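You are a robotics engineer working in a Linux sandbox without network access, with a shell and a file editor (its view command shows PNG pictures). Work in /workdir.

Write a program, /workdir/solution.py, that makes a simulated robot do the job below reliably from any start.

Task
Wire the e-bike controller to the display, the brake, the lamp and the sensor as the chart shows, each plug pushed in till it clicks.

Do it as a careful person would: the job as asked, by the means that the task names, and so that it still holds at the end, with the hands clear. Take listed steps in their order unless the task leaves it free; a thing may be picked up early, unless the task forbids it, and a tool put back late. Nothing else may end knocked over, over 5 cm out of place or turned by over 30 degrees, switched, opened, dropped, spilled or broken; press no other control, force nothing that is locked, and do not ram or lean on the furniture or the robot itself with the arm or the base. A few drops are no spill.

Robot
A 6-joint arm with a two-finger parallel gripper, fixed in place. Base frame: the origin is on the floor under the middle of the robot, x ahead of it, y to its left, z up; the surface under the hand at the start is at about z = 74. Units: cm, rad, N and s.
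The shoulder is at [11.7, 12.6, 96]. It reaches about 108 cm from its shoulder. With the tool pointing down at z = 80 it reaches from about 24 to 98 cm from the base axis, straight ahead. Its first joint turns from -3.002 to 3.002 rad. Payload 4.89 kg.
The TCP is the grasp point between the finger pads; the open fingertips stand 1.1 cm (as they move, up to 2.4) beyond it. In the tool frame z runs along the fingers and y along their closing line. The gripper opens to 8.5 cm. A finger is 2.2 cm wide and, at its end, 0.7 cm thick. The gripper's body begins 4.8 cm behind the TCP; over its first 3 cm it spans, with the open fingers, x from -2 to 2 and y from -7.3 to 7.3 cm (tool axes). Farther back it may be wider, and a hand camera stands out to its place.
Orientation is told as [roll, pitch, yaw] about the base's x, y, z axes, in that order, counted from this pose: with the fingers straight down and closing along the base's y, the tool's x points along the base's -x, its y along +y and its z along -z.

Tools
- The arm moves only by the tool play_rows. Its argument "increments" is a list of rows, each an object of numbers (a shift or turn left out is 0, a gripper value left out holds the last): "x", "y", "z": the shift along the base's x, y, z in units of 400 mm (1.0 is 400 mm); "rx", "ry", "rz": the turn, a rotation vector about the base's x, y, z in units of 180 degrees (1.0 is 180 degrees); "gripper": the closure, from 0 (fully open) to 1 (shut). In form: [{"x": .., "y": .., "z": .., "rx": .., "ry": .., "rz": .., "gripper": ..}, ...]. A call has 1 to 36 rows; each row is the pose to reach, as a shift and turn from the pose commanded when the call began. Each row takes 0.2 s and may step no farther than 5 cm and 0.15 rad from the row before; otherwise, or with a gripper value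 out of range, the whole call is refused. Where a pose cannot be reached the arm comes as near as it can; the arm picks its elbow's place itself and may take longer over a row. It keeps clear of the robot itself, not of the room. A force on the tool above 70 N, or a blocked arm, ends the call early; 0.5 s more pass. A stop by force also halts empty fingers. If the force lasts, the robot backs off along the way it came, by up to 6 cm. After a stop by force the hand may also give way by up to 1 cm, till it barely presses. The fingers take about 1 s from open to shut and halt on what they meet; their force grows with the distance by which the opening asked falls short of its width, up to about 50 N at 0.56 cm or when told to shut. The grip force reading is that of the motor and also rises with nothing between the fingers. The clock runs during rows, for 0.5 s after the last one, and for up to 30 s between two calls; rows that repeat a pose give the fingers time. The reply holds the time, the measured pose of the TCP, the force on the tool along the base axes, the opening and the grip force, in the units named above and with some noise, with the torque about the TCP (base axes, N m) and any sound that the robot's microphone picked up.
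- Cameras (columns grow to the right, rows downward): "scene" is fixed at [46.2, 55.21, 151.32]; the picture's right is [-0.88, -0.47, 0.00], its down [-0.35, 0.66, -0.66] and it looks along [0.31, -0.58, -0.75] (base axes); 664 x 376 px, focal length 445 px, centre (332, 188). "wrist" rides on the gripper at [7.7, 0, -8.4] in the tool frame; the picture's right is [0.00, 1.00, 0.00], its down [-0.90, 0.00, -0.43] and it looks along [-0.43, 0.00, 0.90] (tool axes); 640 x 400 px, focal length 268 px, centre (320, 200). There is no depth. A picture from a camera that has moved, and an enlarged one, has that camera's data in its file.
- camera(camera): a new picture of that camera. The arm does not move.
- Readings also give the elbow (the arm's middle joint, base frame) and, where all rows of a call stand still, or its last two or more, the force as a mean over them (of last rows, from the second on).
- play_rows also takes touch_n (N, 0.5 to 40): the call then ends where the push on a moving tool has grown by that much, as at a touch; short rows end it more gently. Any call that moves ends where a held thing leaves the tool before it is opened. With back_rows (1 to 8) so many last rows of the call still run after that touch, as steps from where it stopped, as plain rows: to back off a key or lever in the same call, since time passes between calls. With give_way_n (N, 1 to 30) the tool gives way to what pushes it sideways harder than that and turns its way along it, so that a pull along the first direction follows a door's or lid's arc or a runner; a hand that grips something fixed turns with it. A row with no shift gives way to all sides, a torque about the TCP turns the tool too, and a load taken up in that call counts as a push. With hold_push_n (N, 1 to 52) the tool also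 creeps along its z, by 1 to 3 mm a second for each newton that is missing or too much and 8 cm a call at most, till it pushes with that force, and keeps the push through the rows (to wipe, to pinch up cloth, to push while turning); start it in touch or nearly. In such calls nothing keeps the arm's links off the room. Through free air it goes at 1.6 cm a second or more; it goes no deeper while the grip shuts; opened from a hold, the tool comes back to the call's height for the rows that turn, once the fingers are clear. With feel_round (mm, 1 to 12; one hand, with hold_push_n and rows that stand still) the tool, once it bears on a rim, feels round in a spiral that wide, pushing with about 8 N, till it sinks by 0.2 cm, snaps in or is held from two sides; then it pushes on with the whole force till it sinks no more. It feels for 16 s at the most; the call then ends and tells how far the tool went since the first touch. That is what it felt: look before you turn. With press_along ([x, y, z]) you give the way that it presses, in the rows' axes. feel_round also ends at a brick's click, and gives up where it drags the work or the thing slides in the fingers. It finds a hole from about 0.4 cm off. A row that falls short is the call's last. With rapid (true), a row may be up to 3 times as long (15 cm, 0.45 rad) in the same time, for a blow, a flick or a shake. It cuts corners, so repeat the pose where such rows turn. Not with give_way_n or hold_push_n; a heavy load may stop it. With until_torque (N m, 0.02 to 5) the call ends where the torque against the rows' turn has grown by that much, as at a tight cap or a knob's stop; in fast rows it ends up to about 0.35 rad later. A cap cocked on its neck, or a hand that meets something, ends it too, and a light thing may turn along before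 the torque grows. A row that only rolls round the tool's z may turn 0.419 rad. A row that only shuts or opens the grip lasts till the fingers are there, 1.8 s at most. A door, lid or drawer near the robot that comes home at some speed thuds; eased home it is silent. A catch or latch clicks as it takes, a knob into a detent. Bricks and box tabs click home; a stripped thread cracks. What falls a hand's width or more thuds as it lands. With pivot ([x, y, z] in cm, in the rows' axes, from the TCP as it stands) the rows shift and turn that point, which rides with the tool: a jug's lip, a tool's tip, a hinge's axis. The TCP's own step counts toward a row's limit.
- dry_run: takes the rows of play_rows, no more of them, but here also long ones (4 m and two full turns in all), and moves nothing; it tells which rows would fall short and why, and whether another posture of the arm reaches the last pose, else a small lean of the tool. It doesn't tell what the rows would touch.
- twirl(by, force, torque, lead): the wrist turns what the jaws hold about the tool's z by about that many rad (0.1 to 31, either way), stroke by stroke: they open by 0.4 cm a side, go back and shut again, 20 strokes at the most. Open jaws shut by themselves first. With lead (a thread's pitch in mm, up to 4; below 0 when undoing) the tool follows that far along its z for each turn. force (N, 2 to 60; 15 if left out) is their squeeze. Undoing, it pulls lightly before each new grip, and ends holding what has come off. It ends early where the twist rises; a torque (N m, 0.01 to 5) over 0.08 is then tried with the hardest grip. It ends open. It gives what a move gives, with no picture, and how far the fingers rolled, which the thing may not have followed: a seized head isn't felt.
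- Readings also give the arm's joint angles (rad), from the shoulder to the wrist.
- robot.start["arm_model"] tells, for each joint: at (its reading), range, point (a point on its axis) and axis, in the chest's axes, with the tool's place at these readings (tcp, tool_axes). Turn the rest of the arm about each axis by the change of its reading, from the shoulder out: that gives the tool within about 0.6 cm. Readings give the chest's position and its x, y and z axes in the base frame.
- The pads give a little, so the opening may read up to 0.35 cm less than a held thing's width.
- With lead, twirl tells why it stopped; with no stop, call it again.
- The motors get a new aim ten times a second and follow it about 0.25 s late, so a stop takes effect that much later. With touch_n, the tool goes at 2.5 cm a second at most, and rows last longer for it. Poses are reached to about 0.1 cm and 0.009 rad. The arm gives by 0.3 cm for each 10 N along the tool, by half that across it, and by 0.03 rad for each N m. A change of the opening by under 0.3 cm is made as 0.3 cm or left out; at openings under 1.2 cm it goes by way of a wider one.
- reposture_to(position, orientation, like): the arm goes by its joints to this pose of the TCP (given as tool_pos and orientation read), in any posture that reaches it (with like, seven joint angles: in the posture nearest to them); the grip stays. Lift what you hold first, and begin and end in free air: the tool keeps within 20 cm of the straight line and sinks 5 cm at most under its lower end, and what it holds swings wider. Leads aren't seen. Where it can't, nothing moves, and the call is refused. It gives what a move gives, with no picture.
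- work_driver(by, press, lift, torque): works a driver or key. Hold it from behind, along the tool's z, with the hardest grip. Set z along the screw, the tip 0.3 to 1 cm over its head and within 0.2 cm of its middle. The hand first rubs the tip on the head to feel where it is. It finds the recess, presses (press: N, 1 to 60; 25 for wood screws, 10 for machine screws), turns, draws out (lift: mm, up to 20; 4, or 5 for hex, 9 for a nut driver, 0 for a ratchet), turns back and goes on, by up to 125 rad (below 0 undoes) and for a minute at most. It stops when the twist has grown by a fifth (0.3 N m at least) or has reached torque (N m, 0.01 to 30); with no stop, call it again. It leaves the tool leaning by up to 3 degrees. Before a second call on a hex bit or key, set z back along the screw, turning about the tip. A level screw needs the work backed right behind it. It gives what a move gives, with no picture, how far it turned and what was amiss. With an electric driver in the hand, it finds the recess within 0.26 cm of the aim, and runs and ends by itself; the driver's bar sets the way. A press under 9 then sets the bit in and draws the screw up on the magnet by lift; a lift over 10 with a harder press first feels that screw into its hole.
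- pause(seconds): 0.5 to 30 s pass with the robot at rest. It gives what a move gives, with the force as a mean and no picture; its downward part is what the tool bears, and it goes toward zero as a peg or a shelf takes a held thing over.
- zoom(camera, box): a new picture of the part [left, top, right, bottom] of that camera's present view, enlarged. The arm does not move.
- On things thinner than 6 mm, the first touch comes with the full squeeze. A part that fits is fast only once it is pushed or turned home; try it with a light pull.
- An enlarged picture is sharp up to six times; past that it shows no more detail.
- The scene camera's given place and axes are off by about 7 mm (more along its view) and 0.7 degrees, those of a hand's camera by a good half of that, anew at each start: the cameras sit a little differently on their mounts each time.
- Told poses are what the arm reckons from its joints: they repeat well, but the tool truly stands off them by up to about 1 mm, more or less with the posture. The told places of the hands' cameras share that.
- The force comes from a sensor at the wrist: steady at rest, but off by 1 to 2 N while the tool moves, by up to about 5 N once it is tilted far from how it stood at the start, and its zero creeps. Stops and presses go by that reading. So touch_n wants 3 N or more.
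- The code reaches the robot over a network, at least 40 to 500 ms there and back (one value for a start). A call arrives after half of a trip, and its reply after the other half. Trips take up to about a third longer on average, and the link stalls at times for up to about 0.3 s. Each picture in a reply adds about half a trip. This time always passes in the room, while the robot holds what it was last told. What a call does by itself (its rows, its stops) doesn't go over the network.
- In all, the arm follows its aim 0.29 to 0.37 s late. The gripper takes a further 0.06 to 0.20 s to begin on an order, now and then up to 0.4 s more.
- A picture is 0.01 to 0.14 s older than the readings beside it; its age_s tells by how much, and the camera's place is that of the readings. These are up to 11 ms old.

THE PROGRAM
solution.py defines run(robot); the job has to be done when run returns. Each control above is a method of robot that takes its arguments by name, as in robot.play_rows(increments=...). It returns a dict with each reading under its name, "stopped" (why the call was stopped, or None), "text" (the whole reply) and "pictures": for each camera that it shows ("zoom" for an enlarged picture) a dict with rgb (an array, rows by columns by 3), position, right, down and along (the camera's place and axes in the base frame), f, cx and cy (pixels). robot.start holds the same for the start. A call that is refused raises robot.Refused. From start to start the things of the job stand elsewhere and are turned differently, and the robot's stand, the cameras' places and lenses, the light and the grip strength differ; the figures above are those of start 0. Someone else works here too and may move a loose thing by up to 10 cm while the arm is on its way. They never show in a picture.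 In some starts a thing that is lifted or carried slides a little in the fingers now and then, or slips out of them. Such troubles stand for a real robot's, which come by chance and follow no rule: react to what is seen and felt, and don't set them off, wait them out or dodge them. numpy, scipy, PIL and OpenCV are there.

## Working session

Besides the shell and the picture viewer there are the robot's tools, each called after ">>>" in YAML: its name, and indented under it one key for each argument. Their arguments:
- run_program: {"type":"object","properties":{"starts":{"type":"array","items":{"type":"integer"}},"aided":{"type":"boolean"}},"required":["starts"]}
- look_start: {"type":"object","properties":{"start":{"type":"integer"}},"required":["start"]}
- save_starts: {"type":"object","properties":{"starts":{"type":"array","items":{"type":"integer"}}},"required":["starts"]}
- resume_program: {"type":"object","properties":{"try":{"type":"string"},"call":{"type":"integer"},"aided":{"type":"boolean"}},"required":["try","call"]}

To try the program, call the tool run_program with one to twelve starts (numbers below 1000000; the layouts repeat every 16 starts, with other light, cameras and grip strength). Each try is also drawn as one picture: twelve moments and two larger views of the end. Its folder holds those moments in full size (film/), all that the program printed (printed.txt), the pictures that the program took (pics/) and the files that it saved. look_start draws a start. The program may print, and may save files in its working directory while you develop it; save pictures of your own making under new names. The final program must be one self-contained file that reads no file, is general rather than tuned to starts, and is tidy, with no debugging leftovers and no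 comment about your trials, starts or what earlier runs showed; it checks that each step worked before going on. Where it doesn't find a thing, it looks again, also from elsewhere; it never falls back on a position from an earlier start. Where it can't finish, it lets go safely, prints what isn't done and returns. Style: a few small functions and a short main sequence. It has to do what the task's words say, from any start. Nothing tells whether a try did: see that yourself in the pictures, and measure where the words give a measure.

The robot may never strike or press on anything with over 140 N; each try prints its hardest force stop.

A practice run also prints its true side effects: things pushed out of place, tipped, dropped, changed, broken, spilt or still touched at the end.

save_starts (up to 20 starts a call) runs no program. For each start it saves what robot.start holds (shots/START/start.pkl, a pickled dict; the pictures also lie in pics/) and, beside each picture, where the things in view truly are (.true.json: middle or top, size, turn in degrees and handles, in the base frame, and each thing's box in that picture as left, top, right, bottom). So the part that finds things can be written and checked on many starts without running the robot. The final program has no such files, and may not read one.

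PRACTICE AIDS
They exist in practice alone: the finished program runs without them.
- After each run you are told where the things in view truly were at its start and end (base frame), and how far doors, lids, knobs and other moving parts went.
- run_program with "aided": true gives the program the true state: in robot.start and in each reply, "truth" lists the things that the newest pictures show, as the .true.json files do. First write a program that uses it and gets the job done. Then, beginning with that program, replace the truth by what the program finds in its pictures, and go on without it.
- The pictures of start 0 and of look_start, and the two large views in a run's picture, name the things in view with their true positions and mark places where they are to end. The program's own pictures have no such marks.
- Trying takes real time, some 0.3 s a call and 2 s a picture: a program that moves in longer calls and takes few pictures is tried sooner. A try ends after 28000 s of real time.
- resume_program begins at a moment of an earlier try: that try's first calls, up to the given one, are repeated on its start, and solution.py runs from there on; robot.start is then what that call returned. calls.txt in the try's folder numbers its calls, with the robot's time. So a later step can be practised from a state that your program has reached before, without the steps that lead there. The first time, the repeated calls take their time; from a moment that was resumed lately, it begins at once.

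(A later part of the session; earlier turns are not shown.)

>>> run_program:
  starts: [0]
  aided: true

```text
start 0: the program ran to its end; ended at 14 s after 15 calls; force stops 0; side effects: none; picture: runs/002_start0/film.png
truly, at the start (base frame, cm): green lead middle [66.6, 20.5, 74.3]; green plug middle [73.6, 3.4, 74.6], turned -100.0 degrees; green plug middle [78.8, 34.3, 74.6], turned -100.0 degrees; red lead middle [71.4, 19.9, 74.3]; red plug middle [75.8, 8.5, 74.6], turned -103.0 degrees; red plug middle [80.3, 28.3, 74.6], turned -103.0 degrees; blue lead middle [74.1, -17.0, 74.3]; blue plug middle [75.3, -4.8, 74.6], turned -62.0 degrees; blue plug middle [85.0, -22.7, 74.6], turned -61.0 degrees; yellow lead middle [67.0, -13.9, 74.3]; yellow plug middle [81.8, -2.9, 74.6], turned -111.0 degrees; yellow plug middle [70.4, -32.0, 74.6], turned -111.0 degrees
truly, at the end (base frame, cm): green lead middle [66.6, 20.5, 74.3]; green plug middle [73.6, 3.4, 74.6], turned -100.0 degrees; green plug middle [78.8, 34.3, 74.6], turned -100.0 degrees; red lead middle [71.4, 19.9, 74.3]; red plug middle [75.8, 8.5, 74.6], turned -103.0 degrees; red plug middle [80.3, 28.3, 74.6], turned -103.0 degrees; blue lead middle [74.1, -17.0, 74.3]; blue plug middle [75.3, -4.8, 74.6], turned -62.0 degrees; blue plug middle [85.0, -22.7, 74.6], turned -61.0 degrees; yellow lead middle [67.0, -13.9, 74.3]; yellow plug middle [81.8, -2.9, 74.6], turned -111.0 degrees; yellow plug middle [70.4, -32.0, 74.6], turned -111.0 degrees; wiring chart middle [108.9, 8.8, 87.3], turned -90.0 degrees
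0, 0.0], [0.0, 0.0, 1.0]] []
clock: 3.7
tool_pos: [78.01, 0.04, 85.99]
orientation: [0.0, 0.002, 0.0]
wrist_force: [0.2, 0.1, 0.4]
wrist_torque: [-0.02, 0.02, 0.01]
opening: 8.52
gripper_force: 0.1
joint angles: [-0.187, 0.674, 0.0, 1.403, 2.075, 1.571, -0.187]
elbow: [32.21, -4.2, 129.21]
joints allow a turn about the tool's z of: [3.142, -2.793]
chest position: [0.02, 0.01, 96.0]
chest axes: [[1.0, 0.0, -0.0001], [0.0, 1.0, 0.0], [0.0001, 0.0, 1.0]] []
2.86 times; it has an f, cx and cy of its own {'position': array([7.038e+01, 8.000e-02, 9.434e+01]), 'right': array([-7.e-04,  1.e+00, -5.e-04]), 'down': array([9.030e-01, 9.000e-04, 4.295e-01]), 'along': array([ 4.295e-01, -2.000e-04, -9.030e-01]), 'f': 767.0, 'cx': 320.0, 'cy': 171.4, 'age_s': 0.099} (400, 640, 3)
clock: 5.5
tool_pos: [75.73, 8.53, 78.99]
orientation: [-0.002, -0.002, 0.0]
wrist_force: [0.0, 0.0, 0.3]
wrist_torque: [0.01, 0.0, 0.01]
opening: 3.36
gripper_force: 0.0
joint angles: [-0.07, 0.73, 0.0, 1.517, 2.246, 1.571, -0.07]
elbow: [34.29, -1.29, 127.7]
joints allow a turn about the tool's z of: [3.142, -2.967]
chest position: [0.01, 0.01, 96.0]
chest axes: [[1.0, 0.0001, 0.0], [-0.0001, 1.0, 0.0], [0.0, 0.0, 1.0]] []
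clock: 8.0
tool_pos: [77.99, -0.03, 84.0]
orientation: [0.001, -0.599, 0.0]
wrist_force: [0.5, 0.3, 0.9]
wrist_torque: [-0.04, 0.18, -0.03]
opening: 8.52
gripper_force: 0.1
joint angles: [-0.232, 0.639, 0.0, 1.871, 3.094, 1.44, -0.194]
elbow: [30.81, -5.2, 130.11]
joints allow a turn about the tool's z of: [3.142, -2.793]
chest position: [0.01, 0.01, 96.0]
chest axes: [[1.0, 0.0, 0.0], [0.0, 1.0, 0.0], [0.0, 0.0, 1.0]] []
clock: 10.4
tool_pos: [77.99, 20.04, 83.95]
orientation: [-0.002, -0.597, 0.0]
wrist_force: [0.1, 0.1, 0.3]
wrist_torque: [0.02, 0.08, 0.01]
opening: 8.52
gripper_force: 0.0
joint angles: [0.112, 0.693, 0.0, 1.763, 3.049, 1.635, 0.093]
elbow: [32.91, 3.7, 128.69]
joints allow a turn about the tool's z of: [2.967, -3.142]
chest position: [0.01, 0.02, 96.0]
chest axes: [[1.0, 0.0001, 0.0], [-0.0001, 1.0, 0.0], [0.0, 0.0, 1.0]] []
clock: 13.8
tool_pos: [78.03, -20.05, 84.0]
orientation: [0.002, -0.597, 0.0]
wrist_force: [-0.1, 0.6, 0.5]
wrist_torque: [-0.04, 0.09, -0.05]
opening: 8.52
gripper_force: 0.1
joint angles: [-0.55, 0.675, 0.0, 1.773, 2.972, 1.271, -0.469]
elbow: [29.0, -13.31, 129.2]
joints allow a turn about the tool's z of: [3.491, -2.443]
chest position: [0.01, 0.01, 96.0]
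chest axes: [[1.0, -0.0001, 0.0], [0.0001, 1.0, 0.0], [0.0, 0.0, 1.0]] []
```

```bash
cd /workdir; ls runs/002_start0 runs/002_start0/pics; cat runs/002_start0/calls.txt | cut -c1-200; cat > mont.py <<'E'
import sys
from PIL import Image
out=sys.argv[1];cols=int(sys.argv[2]);fs=sys.argv[3:]
ims=[Image.open(f).convert('RGB') for f in fs]
w=max(i.width for i in ims);h=max(i.height for i in ims)
M=Image.new('RGB',(w*cols,h*((len(ims)+cols-1)//cols)))
for k,i in enumerate(ims):M.paste(i,(k%cols*w,k//cols*h))
M.save(out)
E
python mont.py m.png 2 $(ls runs/002_start0/pics/*.png | tail -n 9)
```

```text
runs/002_start0:
calls.txt
film
film.png
pics
printed.txt
solution.py

runs/002_start0/pics:
000_scene.json
000_scene.png
000_wrist.json
000_wrist.png
002_wrist.json
002_wrist.png
004_wrist.json
004_wrist.png
005_zoom.json
005_zoom.png
008_wrist.json
008_wrist.png
009_zoom.json
009_zoom.png
011_wrist.json
011_wrist.png
012_zoom.json
012_zoom.png
014_wrist.json
014_wrist.png
017_wrist.json
017_wrist.png
1 1.9 s play_rows
2 2.0 s camera
3 3.7 s play_rows
4 3.9 s camera
5 4.1 s zoom
6 5.5 s play_rows
7 5.7 s camera
8 5.9 s zoom
9 8.0 s play_rows
10 8.1 s camera
11 8.3 s zoom
12 10.4 s play_rows
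13 10.6 s camera
14 13.8 s play_rows
15 13.9 s camera
```

View /workdir/m.png

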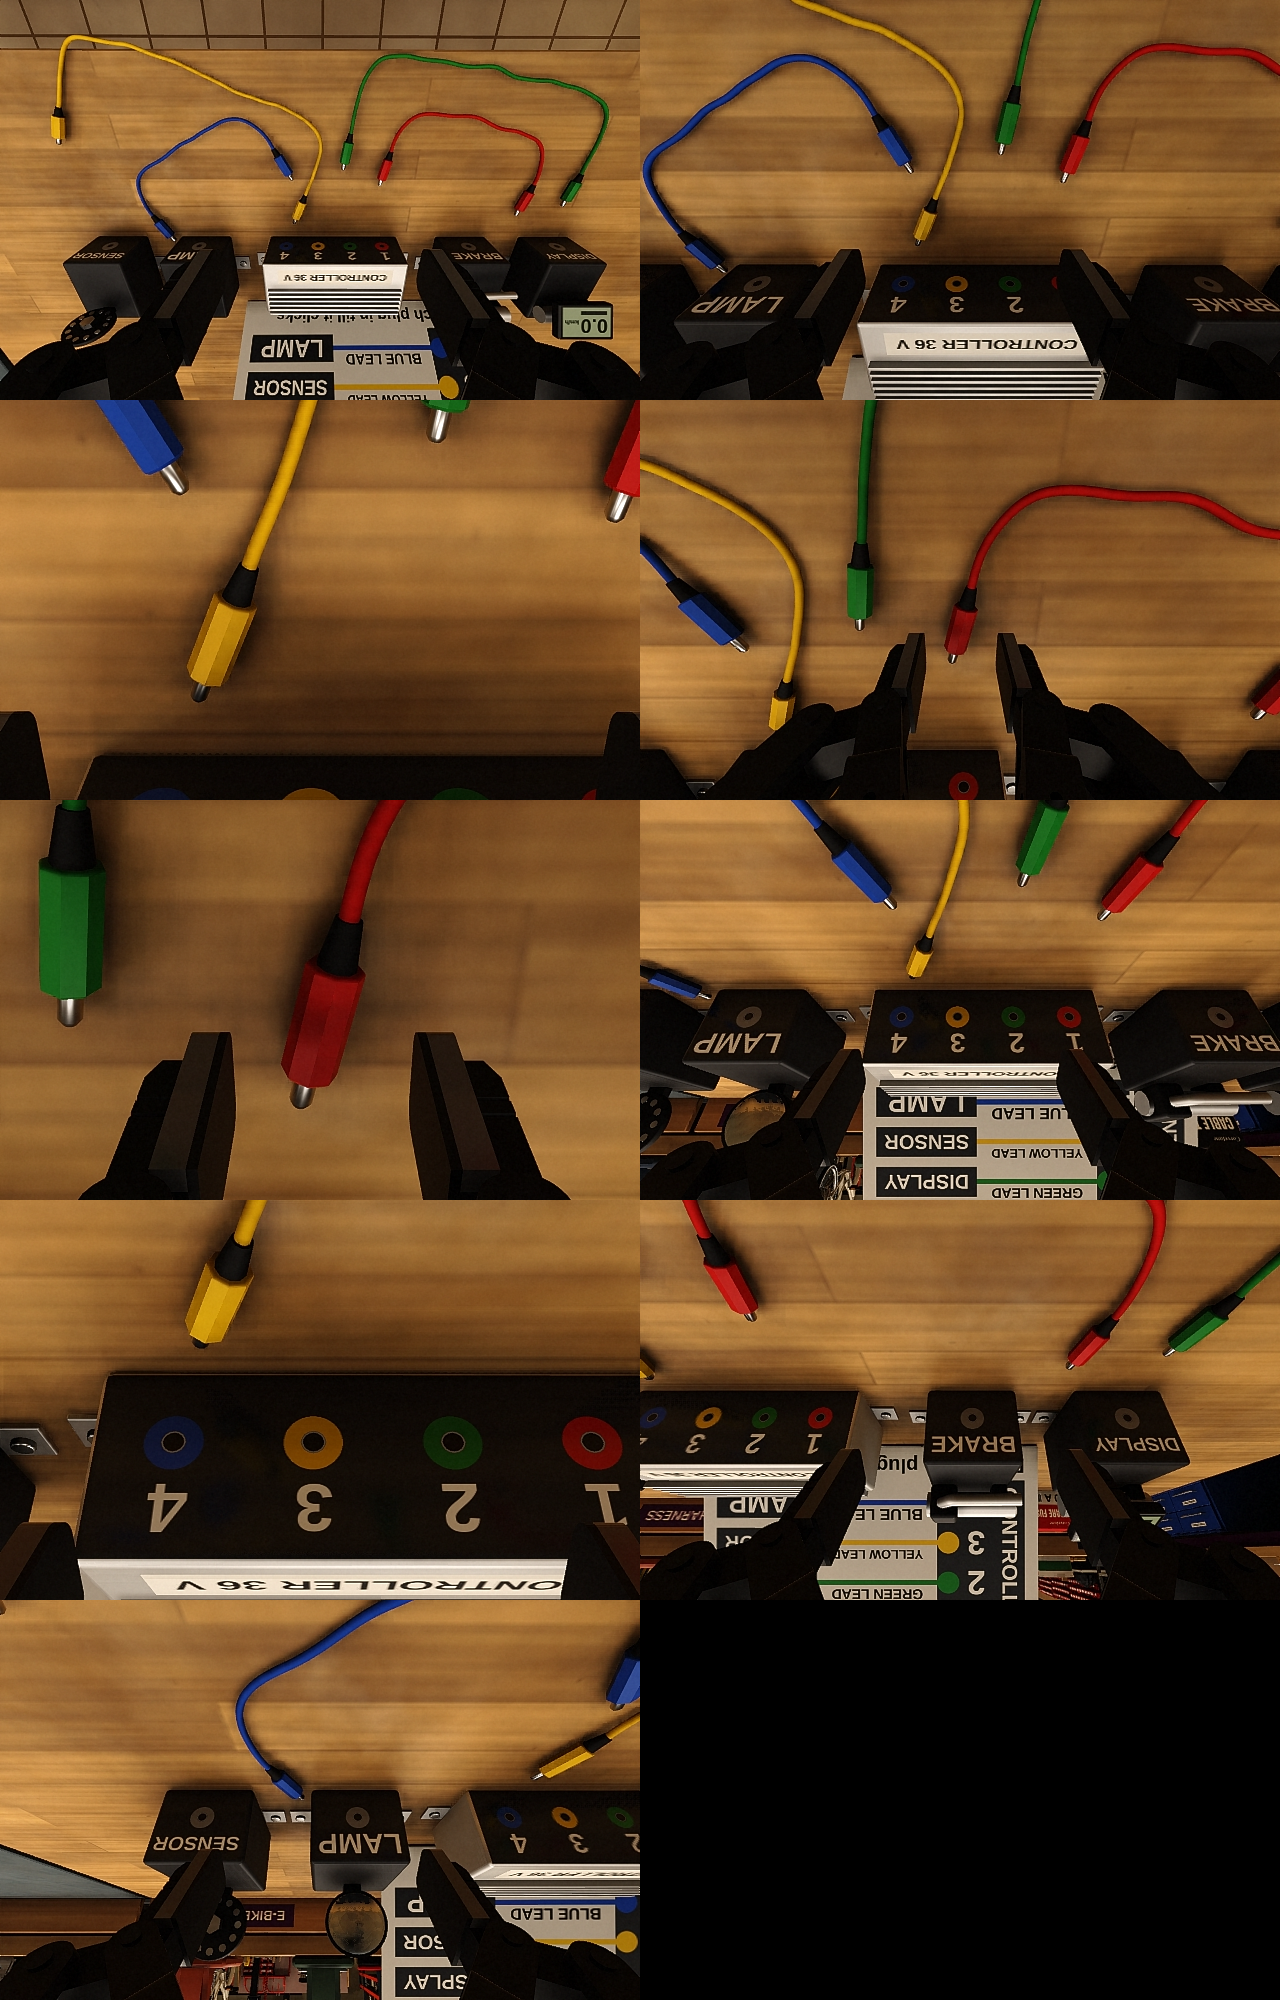

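```bash
cd /workdir; cat > dev.py <<'E'
import json,numpy as np,cv2
from PIL import Image
def load(f):
    f=f.replace('.png','')
    d=json.load(open(f+'.json'));d={k:(np.array(v,float) if isinstance(v,list) else v) for k,v in d.items()}
    d['rgb']=np.array(Image.open(f+'.png').convert('RGB'));return d
def ray(p,u,v):
    d=p['along']+p['right']*(u-p['cx'])/p['f']+p['down']*(v-p['cy'])/p['f'];return d/np.linalg.norm(d)
def proj(p,X):
    d=np.asarray(X,float)-p['position'];z=d@p['along']
    return np.stack([p['cx']+p['f']*(d@p['right'])/z,p['cy']+p['f']*(d@p['down'])/z],-1)
def tri(obs):
    A=np.zeros((3,3));b=np.zeros(3)
    for p,u,v in obs:
        d=ray(p,u,v);M=np.eye(3)-np.outer(d,d);A+=M;b+=M@p['position']
    X=np.linalg.solve(A,b);return X.round(2),[(proj(p,X)-[u,v]).round(1) for p,u,v in obs]
def hit(p,u,v,ax,val):
    d=ray(p,u,v);return p['position']+d*(val-p['position'][ax])/d[ax]
def warp(p,o,a,b,w,h,res):
    U,V=np.meshgrid((np.arange(int(w/res))+.5)*res,(np.arange(int(h/res))+.5)*res)
    X=np.array(o)+U[...,None]*np.array(a)+V[...,None]*np.array(b)
    q=proj(p,X).astype(np.float32)-.5
    return cv2.remap(p['rgb'],q[...,0],q[...,1],cv2.INTER_CUBIC)
E
python - <<'E'
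from dev import *
P={k:load(f'runs/002_start0/pics/{k}') for k in ['002_wrist','004_wrist','005_zoom','008_wrist','009_zoom','011_wrist','012_zoom','014_wrist','017_wrist']}
for k in P: print(k,{a:b for a,b in P[k].items() if a!='rgb'})
print('blue',tri([(P['012_zoom'],173.5,241.5),(P['017_wrist'],510,217),(P['014_wrist'],15,217)]))
print('yel',tri([(P['012_zoom'],313.5,241.5),(P['017_wrist'],565,217),(P['014_wrist'],69,217)]))
print('gr',tri([(P['012_zoom'],453,241.5),(P['017_wrist'],620,217),(P['014_wrist'],125,217)]))
print('red',tri([(P['012_zoom'],592,241.5),(P['014_wrist'],180,217),(P['008_wrist'],323,387)]))
print('lamp',tri([(P['011_wrist'],109,216),(P['017_wrist'],358,217)]))
print('sens',hit(P['017_wrist'],202,217,0,88.3),hit(P['014_wrist'],332,217,0,88.3),hit(P['014_wrist'],487,217,0,88.3))
print('top',hit(P['012_zoom'],78,358,0,88.3),hit(P['012_zoom'],108,175,0,88.3))
z=P['009_zoom']
for uv in [(70,228),(70,195),(72,68),(74,12),(39,130),(104,130),(58,210),(83,210)]: print(uv,hit(z,*uv,2,74.65).round(2))
E
```

```text
002_wrist {'position': array([6.4340e+01, 3.0000e-02, 1.0835e+02]), 'right': array([-7.e-04,  1.e+00, -7.e-04]), 'down': array([9.033e-01, 9.000e-04, 4.291e-01]), 'along': array([ 4.291e-01, -3.000e-04, -9.033e-01]), 'f': 268.5, 'cx': 320.0, 'cy': 200.0, 'age_s': 0.104}
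004_wrist {'position': array([7.038e+01, 9.000e-02, 9.434e+01]), 'right': array([-8.e-04,  1.e+00, -5.e-04]), 'down': array([9.033e-01, 9.000e-04, 4.289e-01]), 'along': array([ 4.289e-01, -2.000e-04, -9.033e-01]), 'f': 268.5, 'cx': 320.0, 'cy': 200.0, 'age_s': 0.079}
005_zoom {'position': array([7.038e+01, 8.000e-02, 9.434e+01]), 'right': array([-7.e-04,  1.e+00, -5.e-04]), 'down': array([9.030e-01, 9.000e-04, 4.295e-01]), 'along': array([ 4.295e-01, -2.000e-04, -9.030e-01]), 'f': 767.0, 'cx': 320.0, 'cy': 171.4, 'age_s': 0.099}
008_wrist {'position': array([68.1 ,  8.59, 87.38]), 'right': array([-8.e-04,  1.e+00, -5.e-04]), 'down': array([0.9023, 0.001 , 0.431 ]), 'along': array([ 0.431 , -0.    , -0.9023]), 'f': 268.5, 'cx': 320.0, 'cy': 200.0, 'age_s': 0.098}
009_zoom {'position': array([68.1 ,  8.56, 87.38]), 'right': array([-7.e-04,  1.e+00,  3.e-04]), 'down': array([9.025e-01, 6.000e-04, 4.307e-01]), 'along': array([ 4.307e-01,  6.000e-04, -9.025e-01]), 'f': 671.1, 'cx': 320.0, 'cy': 150.0, 'age_s': 0.104}
011_wrist {'position': array([6.703e+01, 1.000e-02, 8.662e+01]), 'right': array([-9.e-04,  1.e+00,  5.e-04]), 'down': array([0.5043, 0.    , 0.8635]), 'along': array([ 0.8635,  0.0011, -0.5043]), 'f': 268.5, 'cx': 320.0, 'cy': 200.0, 'age_s': 0.079}
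012_zoom {'position': array([6.703e+01, 3.000e-02, 8.661e+01]), 'right': array([-7.e-04,  1.e+00,  4.e-04]), 'down': array([5.047e-01, 1.000e-04, 8.632e-01]), 'along': array([ 0.8632,  0.0009, -0.5047]), 'f': 671.1, 'cx': 320.0, 'cy': 200.0, 'age_s': 0.109}
014_wrist {'position': array([66.98, 20.09, 86.61]), 'right': array([-4.e-04,  1.e+00, -3.e-04]), 'down': array([5.057e-01, 4.000e-04, 8.627e-01]), 'along': array([ 8.627e-01,  2.000e-04, -5.057e-01]), 'f': 268.5, 'cx': 320.0, 'cy': 200.0, 'age_s': 0.107}
017_wrist {'position': array([ 67.01, -19.99,  86.6 ]), 'right': array([-1.e-03,  1.e+00,  9.e-04]), 'down': array([ 5.055e-01, -2.000e-04,  8.629e-01]), 'along': array([ 0.8629,  0.0013, -0.5054]), 'f': 268.5, 'cx': 320.0, 'cy': 200.0, 'age_s': 0.097}
blue (array([86.42, -4.63, 76.82]), [array([ 1.6, -0. ]), array([-0.5, -0. ]), array([-0.7,  0.1])])
yel (array([86.39, -0.17, 76.84]), [array([-0.2, -0. ]), array([ 0.1, -0. ]), array([0.1, 0.1])])
gr (array([86.43,  4.33, 76.82]), [array([-0.4, -0. ]), array([ 0.2, -0. ]), array([0.1, 0.1])])
red (array([86.38,  8.8 , 76.89]), [array([-0.2,  1.2]), array([-0. ,  0.6]), array([ 0.2, -1.6])])
lamp (array([ 86.31, -16.91,  76.86]), [array([-0. ,  0.2]), array([-0. , -0.1])])
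sens [ 88.3        -30.40954887  75.872043  ] [88.3        21.16036181 75.86084016] [88.3        34.92034213 75.85393729]
top [88.3        -7.75840121 80.07884274] [88.3        -7.90269688 73.08720931]
(70, 228) [76.1   3.01 74.65]
(70, 195) [75.26  3.14 74.65]
(72, 68) [72.37  3.64 74.65]
(74, 12) [71.25  3.86 74.65]
(39, 130) [73.72  2.75 74.65]
(104, 130) [73.72  4.09 74.65]
(58, 210) [75.64  2.82 74.65]
(83, 210) [75.64  3.37 74.65]
```

```bash
cd /workdir; cat > exp_head.py <<'E'
import numpy as np, pickle
from scipy.spatial.transform import Rotation as Rot
class Arm:
    def __init__(s,robot):
        s.robot=robot;s.r=robot.start;s.sync()
    def sync(s):
        s.p=np.array(s.r['tool_pos']);s.R=Rot.from_euler('xyz',s.r['orientation'])
    def move(s,p=None,rpy=None,g=None,step=4,hold=0,tag='',**kw):
        p=s.p if p is None else np.array(p,float);R=s.R if rpy is None else Rot.from_euler('xyz',rpy)
        d=p-s.p;rv=(R*s.R.inv()).as_rotvec()
        n=int(max(np.linalg.norm(d)/step,np.linalg.norm(rv)/0.12))+1
        rows=[dict(zip(['x','y','z','rx','ry','rz'],[*(d*k/n/40),*(rv*k/n/np.pi)])) for k in list(range(1,n+1))+[n]*hold]
        if g is not None:
            for r in rows:r['gripper']=g
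        r=s.r=s.robot.play_rows(increments=rows,**kw);s.p=p;s.R=R
        if r['stopped']:s.sync()
        s.show(tag);return r
    def show(s,tag):
        r=s.r
        extra=[l for l in r['text'].split('\n') if not l.startswith(('clock','tool_pos','orientation','wrist_','opening','gripper_force','joint','elbow','chest'))]
        print(tag,r['clock'],r['tool_pos'],r['orientation'],'F',r['wrist_force'],'T',r['wrist_torque'],'o',r['opening'],r['gripper_force'],r['stopped'],extra,[k for k in r if k not in s.robot.start])
def plugs(r):
    return [(t['name'],t['centre'],t['yaw'],t['tilt']) for t in r.get('truth',[]) if 'plug' in t['name']]
E
cat exp_head.py > solution.py; cat >> solution.py <<'E'
def run(robot):
    a=Arm(robot)
    print(robot.start['truth'][:2])
    yaw=np.radians(-13);u=np.array([np.cos(yaw),np.sin(yaw),0])
    c=np.array([75.8,8.5,74.65])
    g=c-0.1*u
    a.move(g+[0,0,8],(0,0,yaw),g=0.66,hold=2)
    a.move(g+[0,0,3.5])
    a.move(g+[0,0,1.0],touch_n=4,step=0.3,tag='touch')
    a.move(a.p+[0,0,0.3])
    robot.zoom(camera='wrist',box=[240,200,400,360])
    a.move(g=1,hold=3,tag='grip')
    robot.zoom(camera='wrist',box=[240,200,400,360])
    dz=a.p[2]-74.65
    a.move(a.p+[0,0,3])
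    a.move([82,8.82,76.83+dz],(0,0,0),step=2)
    print(plugs(robot.camera(camera='wrist')))
    robot.zoom(camera='wrist',box=[240,200,400,360])
    for x in np.arange(83.4,85.8,0.15):
        r=a.move([x,8.82,76.83+dz],hold=2,tag='%.2f'%x)
        if r['wrist_force'][0]<-45:break
    print(plugs(robot.camera(camera='wrist')))
    robot.zoom(camera='wrist',box=[240,200,400,360])
    robot.camera(camera='scene')
    a.move(g=0.66,hold=3)
    a.move(a.p+[-1,0,6])
    print(plugs(robot.camera(camera='wrist')))
E
```

```text
(no output)
```

>>> run_program:
  starts: [0]
  aided: true

```text
start 0: the program ran to its end; ended at 40 s after 33 calls; force stops 0; side effects: none; picture: runs/003_start0/film.png
truly, at the start (base frame, cm): green lead middle [66.6, 20.5, 74.3]; green plug middle [73.6, 3.4, 74.6], turned -100.0 degrees; green plug middle [78.8, 34.3, 74.6], turned -100.0 degrees; red lead middle [71.4, 19.9, 74.3]; red plug middle [75.8, 8.5, 74.6], turned -103.0 degrees; red plug middle [80.3, 28.3, 74.6], turned -103.0 degrees; blue lead middle [74.1, -17.0, 74.3]; blue plug middle [75.3, -4.8, 74.6], turned -62.0 degrees; blue plug middle [85.0, -22.7, 74.6], turned -61.0 degrees; yellow lead middle [67.0, -13.9, 74.3]; yellow plug middle [81.8, -2.9, 74.6], turned -111.0 degrees; yellow plug middle [70.4, -32.0, 74.6], turned -111.0 degrees
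truly, at the end (base frame, cm): green lead middle [66.6, 20.5, 74.3]; green plug middle [73.6, 3.4, 74.6], turned -100.0 degrees; green plug middle [78.8, 34.3, 74.6], turned -100.0 degrees; red lead middle [76.0, 18.2, 75.1]; red plug middle [85.0, 8.8, 76.8], turned -90.0 degrees; red plug middle [80.4, 28.5, 74.7], turned -89.0 degrees; blue lead middle [74.1, -17.0, 74.3]; blue plug middle [75.3, -4.8, 74.6], turned -62.0 degrees; blue plug middle [85.0, -22.7, 74.6], turned -61.0 degrees; yellow lead middle [67.0, -13.9, 74.3]; yellow plug middle [81.8, -2.9, 74.6], turned -111.0 degrees; yellow plug middle [70.4, -32.0, 74.6], turned -111.0 degrees; wiring chart middle [108.9, 8.8, 87.3], turned -90.0 degrees
3, 1.5] T [-0.04, 0.12, -0.02] o 1.27 49.5 None ['mean force: [-8.4, -1.13, 1.53]'] ['mean force', "joints allow a turn about the tool's z of"]
84.90 28.5 [84.7, 8.76, 78.79] [0.002, 0.005, -0.005] F [-9.1, -0.5, 1.7] T [-0.05, 0.05, -0.01] o 1.27 50.0 None ['mean force: [-8.81, -0.39, 1.83]'] ['mean force', "joints allow a turn about the tool's z of"]
85.05 29.9 [84.81, 8.76, 78.79] [0.002, 0.005, -0.005] F [-9.1, -1.2, 1.1] T [-0.08, 0.09, -0.02] o 1.27 49.4 None ['mean force: [-8.88, -1.06, 1.42]', 'heard: snap'] ['mean force', "joints allow a turn about the tool's z of", 'heard']
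85.20 31.2 [84.9, 8.77, 78.81] [0.002, 0.005, -0.005] F [-11.6, -1.4, 1.3] T [-0.07, 0.14, 0.01] o 1.27 49.9 None ['mean force: [-10.99, -1.14, 1.12]'] ['mean force', "joints allow a turn about the tool's z of"]
85.35 32.6 [84.9, 8.77, 78.81] [0.002, 0.009, -0.003] F [-16.9, -0.7, 1.9] T [-0.07, 0.1, 0.03] o 1.27 49.7 None ['mean force: [-16.67, -0.51, 2.1]'] ['mean force', "joints allow a turn about the tool's z of"]
85.50 34.0 [84.91, 8.77, 78.81] [0.0, 0.011, -0.005] F [-19.7, -1.5, 2.5] T [-0.12, 0.12, 0.01] o 1.27 50.2 None ['mean force: [-19.61, -1.53, 2.64]'] ['mean force', "joints allow a turn about the tool's z of"]
85.65 35.4 [84.92, 8.77, 78.82] [0.0, 0.016, -0.005] F [-26.1, -1.9, 4.7] T [-0.14, 0.21, 0.01] o 1.27 49.2 None ['mean force: [-25.99, -1.94, 4.37]'] ['mean force', "joints allow a turn about the tool's z of"]
[('green plug', [73.6, 3.4, 74.6], -100.0, 90), ('green plug', [78.8, 34.3, 74.6], -100.0, 90), ('red plug', [85.0, 8.8, 76.8], -90.0, 89), ('red plug', [80.4, 28.5, 74.7], -89.0, 90), ('blue plug', [75.3, -4.8, 74.6], -62.0, 90), ('blue plug', [85.0, -22.7, 74.6], -61.0, 90), ('yellow plug', [81.8, -2.9, 74.6], -111.0, 90), ('yellow plug', [70.4, -32.0, 74.6], -111.0, 90)]
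 38.9 [84.92, 8.77, 78.82] [0.0, 0.016, -0.005] F [-0.5, 0.6, -0.1] T [-0.09, -0.08, 0.0] o 2.92 0.1 None ['mean force: [-0.5, 0.49, 0.08]'] ['mean force', "joints allow a turn about the tool's z of"]
 40.0 [84.63, 8.84, 84.77] [0.002, -0.002, -0.005] F [0.3, -0.6, 0.5] T [0.08, 0.05, -0.01] o 2.92 0.0 None [] ["joints allow a turn about the tool's z of"]
[('green plug', [73.6, 3.4, 74.6], -100.0, 90), ('green plug', [78.8, 34.3, 74.6], -100.0, 90), ('red plug', [85.0, 8.8, 76.8], -90.0, 89), ('red plug', [80.4, 28.5, 74.7], -89.0, 90), ('blue plug', [75.3, -4.8, 74.6], -62.0, 90), ('yellow plug', [81.8, -2.9, 74.6], -111.0, 90), ('yellow plug', [70.4, -32.0, 74.6], -111.0, 90)]
```

```bash
cd /workdir; cut -c1-150 runs/003_start0/printed.txt | head -28; python mont.py m.png 2 $(ls runs/003_start0/pics/*.png | tail -n +3)
```

```text
[{'name': 'green lead', 'centre': [66.6, 20.5, 74.3], 'corners': [[76.6, 34.6, 74.6], [68.5, 34.7, 74.2], [63.1, 6.7, 74.2], [71.4, 3.8, 74.6]], 'top_
 2.9 [75.7, 8.55, 82.63] [0.0, -0.005, -0.223] F [0.1, 0.3, 0.6] T [-0.03, 0.02, 0.01] o 2.92 0.0 None ['mean force: [0.41, 0.54, 0.06]'] ['mean force
 4.1 [75.71, 8.52, 78.12] [0.0, 0.0, -0.223] F [0.0, -0.4, 0.3] T [0.06, 0.01, 0.01] o 2.92 0.1 None [] ["joints allow a turn about the tool's z of"]
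touch 6.6 [75.69, 8.54, 76.34] [0.0, 0.0, -0.223] F [-0.3, 0.0, 0.9] T [0.0, -0.04, 0.02] o 2.92 0.1 stopped in row 9: the force on the tool changed b
 7.5 [75.67, 8.55, 76.64] [0.0, 0.0, -0.223] F [-0.3, 0.5, 0.0] T [-0.07, -0.04, 0.0] o 2.92 0.1 None [] ["joints allow a turn about the tool's z of"]
grip 10.0 [75.68, 8.55, 76.64] [0.0, 0.0, -0.223] F [-0.4, 0.3, -0.2] T [-0.02, -0.03, 0.0] o 1.27 49.8 None ['mean force: [-0.26, 0.35, -0.28]'] ['me
 11.2 [75.69, 8.54, 79.65] [0.0, 0.0, -0.223] F [-0.2, -0.2, 0.4] T [0.04, -0.03, -0.01] o 1.27 49.1 None [] ["joints allow a turn about the tool's z 
 12.8 [81.99, 8.89, 78.79] [0.004, -0.002, -0.003] F [0.0, -0.2, 0.0] T [0.03, 0.0, 0.0] o 1.27 49.2 None [] ["joints allow a turn about the tool's z 
[('green plug', [73.6, 3.4, 74.6], -100.0, 90), ('green plug', [78.8, 34.3, 74.6], -100.0, 90), ('red plug', [82.1, 8.9, 76.8], -90.0, 90), ('red plug
83.40 14.6 [83.33, 8.86, 78.81] [0.004, -0.002, -0.005] F [-0.4, 0.0, -0.3] T [0.0, -0.06, 0.0] o 1.27 50.0 None ['mean force: [0.11, 0.05, -0.32]'] [
83.55 16.0 [83.56, 8.85, 78.79] [0.004, -0.002, -0.005] F [0.1, 0.2, -0.1] T [-0.04, 0.02, 0.0] o 1.27 50.4 None ['mean force: [-0.26, 0.15, -0.1]'] [
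83.70 17.4 [83.69, 8.81, 78.81] [0.004, -0.004, -0.005] F [-0.1, -0.1, 0.1] T [0.01, -0.02, 0.01] o 1.27 49.0 None ['mean force: [-0.2, 0.11, -0.05]']
83.85 18.8 [83.84, 8.78, 78.8] [0.004, -0.004, -0.005] F [-0.1, 0.3, -0.3] T [-0.05, -0.02, 0.01] o 1.27 49.8 None ['mean force: [-0.2, 0.11, -0.27]']
84.00 20.2 [83.97, 8.88, 78.78] [0.002, -0.002, -0.005] F [-0.6, 0.0, -0.5] T [-0.04, 0.01, 0.0] o 1.27 50.2 None ['mean force: [-0.41, -0.11, -0.27]'
84.15 21.6 [84.11, 8.81, 78.78] [0.004, -0.002, -0.005] F [-1.8, -0.1, -0.4] T [-0.01, 0.04, 0.01] o 1.27 50.0 None ['mean force: [-1.63, -0.16, -0.15
84.30 22.9 [84.25, 8.79, 78.78] [0.002, 0.0, -0.007] F [-3.9, -1.0, 0.3] T [-0.08, 0.0, -0.02] o 1.27 49.5 None ['mean force: [-3.52, -0.78, 0.48]'] [
84.45 24.3 [84.34, 8.76, 78.8] [0.001, 0.001, -0.005] F [-5.3, -0.3, 1.0] T [-0.04, 0.11, -0.01] o 1.27 49.6 None ['mean force: [-5.4, -0.23, 0.67]'] 
84.60 25.7 [84.42, 8.76, 78.81] [0.001, 0.003, -0.005] F [-7.2, -0.2, 1.3] T [-0.05, 0.11, 0.0] o 1.27 49.7 None ['mean force: [-6.75, -0.09, 1.06]'] 
84.75 27.1 [84.48, 8.77, 78.78] [0.002, 0.005, -0.005] F [-8.7, -1.3, 1.5] T [-0.04, 0.12, -0.02] o 1.27 49.5 None ['mean force: [-8.4, -1.13, 1.53]']
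84.90 28.5 [84.7, 8.76, 78.79] [0.002, 0.005, -0.005] F [-9.1, -0.5, 1.7] T [-0.05, 0.05, -0.01] o 1.27 50.0 None ['mean force: [-8.81, -0.39, 1.83]']
85.05 29.9 [84.81, 8.76, 78.79] [0.002, 0.005, -0.005] F [-9.1, -1.2, 1.1] T [-0.08, 0.09, -0.02] o 1.27 49.4 None ['mean force: [-8.88, -1.06, 1.42]'
85.20 31.2 [84.9, 8.77, 78.81] [0.002, 0.005, -0.005] F [-11.6, -1.4, 1.3] T [-0.07, 0.14, 0.01] o 1.27 49.9 None ['mean force: [-10.99, -1.14, 1.12]'
85.35 32.6 [84.9, 8.77, 78.81] [0.002, 0.009, -0.003] F [-16.9, -0.7, 1.9] T [-0.07, 0.1, 0.03] o 1.27 49.7 None ['mean force: [-16.67, -0.51, 2.1]'] 
85.50 34.0 [84.91, 8.77, 78.81] [0.0, 0.011, -0.005] F [-19.7, -1.5, 2.5] T [-0.12, 0.12, 0.01] o 1.27 50.2 None ['mean force: [-19.61, -1.53, 2.64]']
85.65 35.4 [84.92, 8.77, 78.82] [0.0, 0.016, -0.005] F [-26.1, -1.9, 4.7] T [-0.14, 0.21, 0.01] o 1.27 49.2 None ['mean force: [-25.99, -1.94, 4.37]']
[('green plug', [73.6, 3.4, 74.6], -100.0, 90), ('green plug', [78.8, 34.3, 74.6], -100.0, 90), ('red plug', [85.0, 8.8, 76.8], -90.0, 89), ('red plug
 38.9 [84.92, 8.77, 78.82] [0.0, 0.016, -0.005] F [-0.5, 0.6, -0.1] T [-0.09, -0.08, 0.0] o 2.92 0.1 None ['mean force: [-0.5, 0.49, 0.08]'] ['mean fo
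 40.0 [84.63, 8.84, 84.77] [0.002, -0.002, -0.005] F [0.3, -0.6, 0.5] T [0.08, 0.05, -0.01] o 2.92 0.0 None [] ["joints allow a turn about the tool's 
```

View /workdir/m.png

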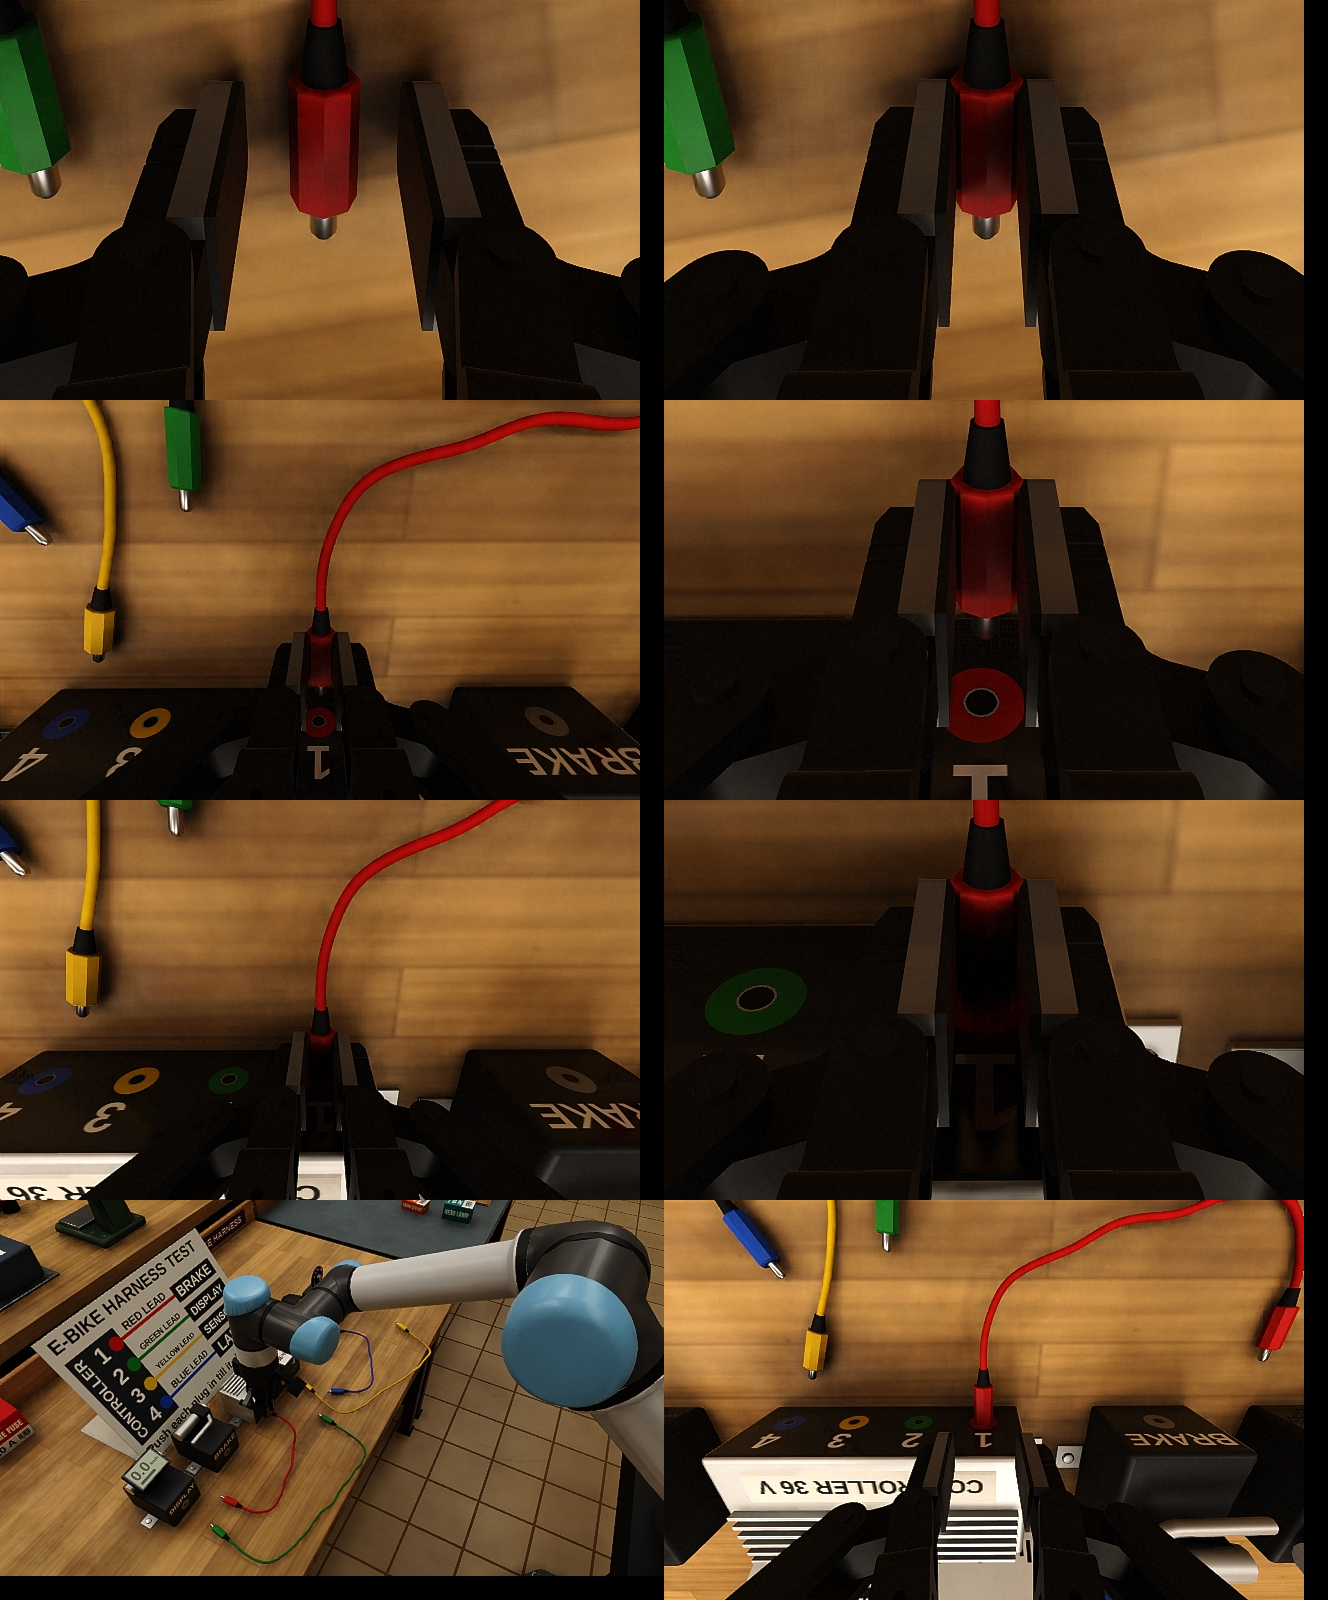

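```bash
cd /workdir; sed -i 's/,r\[.stopped.\],extra,\[k for k in r if k not in s.robot.start\])/,(r["stopped"] or "")[:60],r.get("heard",""))/' exp_head.py; cat exp_head.py > solution.py; cat >> solution.py <<'E'
def run(robot):
    a=Arm(robot)
    yaw=np.radians(-13);u=np.array([np.cos(yaw),np.sin(yaw),0])
    c=np.array([75.8,8.5,74.65])
    g=c-0.1*u
    a.move(g+[0,0,8],(0,0,yaw),g=0.66,hold=2)
    a.move(g+[0,0,1.9])
    a.move(g=1,hold=3,tag='grip')
    dz=a.p[2]-74.65
    a.move(a.p+[0,0,3])
    show=a.show
    for dy,dzz,pit,yw in [(0,0,0,0),(.15,0,0,0),(.25,0,0,0),(.35,0,0,0),(-.25,0,0,0),(-.35,0,0,0),(0,.15,0,0),(0,.25,0,0),(0,.35,0,0),(0,-.15,0,0),(0,-.25,0,0),(0,-.35,0,0),(0,0,.1,0),(0,0,.2,0),(0,0,-.1,0),(0,0,-.2,0),(0,0,0,.15),(0,0,0,.3)]:
        R=Rot.from_euler('xyz',(0,pit,yw));off=R.apply([2.5,0,-dz])
        a.show=lambda t:None
        a.move(np.array([85.4,8.77+dy,76.8+dzz])-off,(0,pit,yw),step=2);a.sync()
        a.move(np.array([85.4,8.77+dy,76.8+dzz])-off,(0,pit,yw),step=2)
        a.show=show
        r=a.move(a.p+[3.2,0,0],step=0.15,touch_n=20,tag=f'{dy} {dzz} {pit} {yw} tip')
        tip=np.array(r['tool_pos'])+Rot.from_euler('xyz',r['orientation']).apply([2.5,0,-dz]);print('    tip',(tip-[86.4,8.77,76.8]).round(2))
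        a.move(a.p-[3,0,0],step=.5,tag='    out')
    print(r['text'])
    print(plugs(robot.camera(camera='wrist')))
    robot.zoom(camera='wrist',box=[240,200,400,360])
E
```

```text
(no output)
```

>>> run_program:
  starts: [0]
  aided: true

```text
start 0: the program ran to its end; ended at 157 s after 78 calls; force stops 0; side effects: eh red a is still touched; picture: runs/004_start0/film.png
truly, at the start (base frame, cm): green lead middle [66.6, 20.5, 74.3]; green plug middle [73.6, 3.4, 74.6], turned -100.0 degrees; green plug middle [78.8, 34.3, 74.6], turned -100.0 degrees; red lead middle [71.4, 19.9, 74.3]; red plug middle [75.8, 8.5, 74.6], turned -103.0 degrees; red plug middle [80.3, 28.3, 74.6], turned -103.0 degrees; blue lead middle [74.1, -17.0, 74.3]; blue plug middle [75.3, -4.8, 74.6], turned -62.0 degrees; blue plug middle [85.0, -22.7, 74.6], turned -61.0 degrees; yellow lead middle [67.0, -13.9, 74.3]; yellow plug middle [81.8, -2.9, 74.6], turned -111.0 degrees; yellow plug middle [70.4, -32.0, 74.6], turned -111.0 degrees
truly, at the end (base frame, cm): green lead middle [66.6, 20.5, 74.3]; green plug middle [73.6, 3.4, 74.6], turned -100.0 degrees; green plug middle [78.8, 34.3, 74.6], turned -100.0 degrees; red lead middle [74.5, 16.6, 75.0]; red plug middle [81.5, 8.1, 76.8], turned -73.0 degrees; red plug middle [80.5, 28.5, 74.7], turned -71.0 degrees; blue lead middle [74.1, -17.0, 74.3]; blue plug middle [75.3, -4.8, 74.6], turned -62.0 degrees; yellow lead middle [67.0, -13.9, 74.3]; yellow plug middle [81.8, -2.9, 74.6], turned -111.0 degrees; yellow plug middle [70.4, -32.0, 74.6], turned -111.0 degrees; wiring chart middle [108.9, 8.8, 87.3], turned -90.0 degrees
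 0.002] F [-1.6, -0.6, -0.5] T [0.03, -0.01, -0.02] o 1.27 49.9 stopped in row 15: the force on the tool changed by as much  
    tip [ 0.42  0.   -0.03]
    out 124.2 [81.86, 8.75, 79.12] [-0.005, 0.197, 0.002] F [0.3, -0.2, 0.1] T [0.04, 0.01, 0.0] o 1.27 50.1  
0 0 -0.1 0 tip 130.0 [84.23, 8.75, 78.46] [0.0, -0.101, 0.002] F [6.9, 0.8, 0.7] T [-0.08, -0.08, 0.0] o 1.27 49.8 stopped in row 14: the force on the tool changed by as much  
    tip [ 0.51 -0.01  0.02]
    out 132.2 [80.98, 8.77, 78.35] [0.0, -0.101, 0.002] F [0.4, 0.4, 0.7] T [-0.04, 0.09, 0.0] o 1.27 49.8  
0 0 -0.2 0 tip 138.0 [84.11, 8.76, 78.21] [0.004, -0.194, 0.0] F [-1.2, 0.1, 2.6] T [-0.03, -0.01, 0.0] o 1.27 50.4 stopped in row 16: the force on the tool changed by as much  
    tip [ 0.53 -0.    0.03]
    out 140.2 [81.09, 8.71, 78.15] [-0.001, -0.201, 0.0] F [0.3, 0.5, 0.9] T [-0.05, 0.09, -0.01] o 1.27 49.5  
0 0 0 0.15 tip 146.6 [84.57, 8.45, 78.67] [-0.003, 0.007, 0.149] F [-0.9, 0.2, 0.2] T [-0.02, 0.02, -0.08] o 1.27 50.0 stopped in row 17: the force on the tool changed by as much  
    tip [ 0.63  0.04 -0.05]
    out 148.8 [81.58, 8.37, 78.73] [-0.002, -0.002, 0.148] F [0.4, 0.2, 0.4] T [-0.03, 0.05, 0.0] o 1.27 49.5  
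0 0 0 0.3 tip 154.5 [84.33, 8.09, 78.68] [-0.004, 0.004, 0.296] F [-2.1, 0.1, 0.5] T [-0.07, -0.15, -0.17] o 1.27 49.8 stopped in row 15: the force on the tool changed by as much  
    tip [ 0.32  0.04 -0.03]
    out 156.7 [81.38, 8.03, 78.7] [-0.002, 0.005, 0.302] F [0.0, 0.1, -0.1] T [0.0, 0.01, 0.0] o 1.27 50.4  
clock: 154.5
tool_pos: [84.33, 8.09, 78.68]
orientation: [-0.004, 0.004, 0.296]
wrist_force: [-2.1, 0.1, 0.5]
wrist_torque: [-0.07, -0.15, -0.17]
opening: 1.27
gripper_force: 49.8
joint angles: [-0.066, 0.909, 0.0, 1.176, 2.082, 1.576, -0.363]
elbow: [39.5, -1.51, 122.1]
joints allow a turn about the tool's z of: [3.316, -2.618]
chest position: [0.01, 0.01, 96.0]
chest axes: [[1.0, 0.0, 0.0001], [0.0, 1.0, 0.0], [-0.0001, 0.0, 1.0]]
stopped in row 15: the force on the tool changed by as much as was asked; the commanded pose now lies on the row's line, as far along as the tool got
[('green plug', [73.6, 3.4, 74.6], -100.0, 90), ('green plug', [78.8, 34.3, 74.6], -100.0, 90), ('red plug', [81.5, 8.0, 76.9], -73.0, 91), ('red plug', [80.5, 28.5, 74.7], -71.0, 90), ('blue plug', [75.3, -4.8, 74.6], -62.0, 90), ('blue plug', [85.0, -22.7, 74.6], -61.0, 90), ('yellow plug', [81.8, -2.9, 74.6], -111.0, 90), ('yellow plug', [70.4, -32.0, 74.6], -111.0, 90)]
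```

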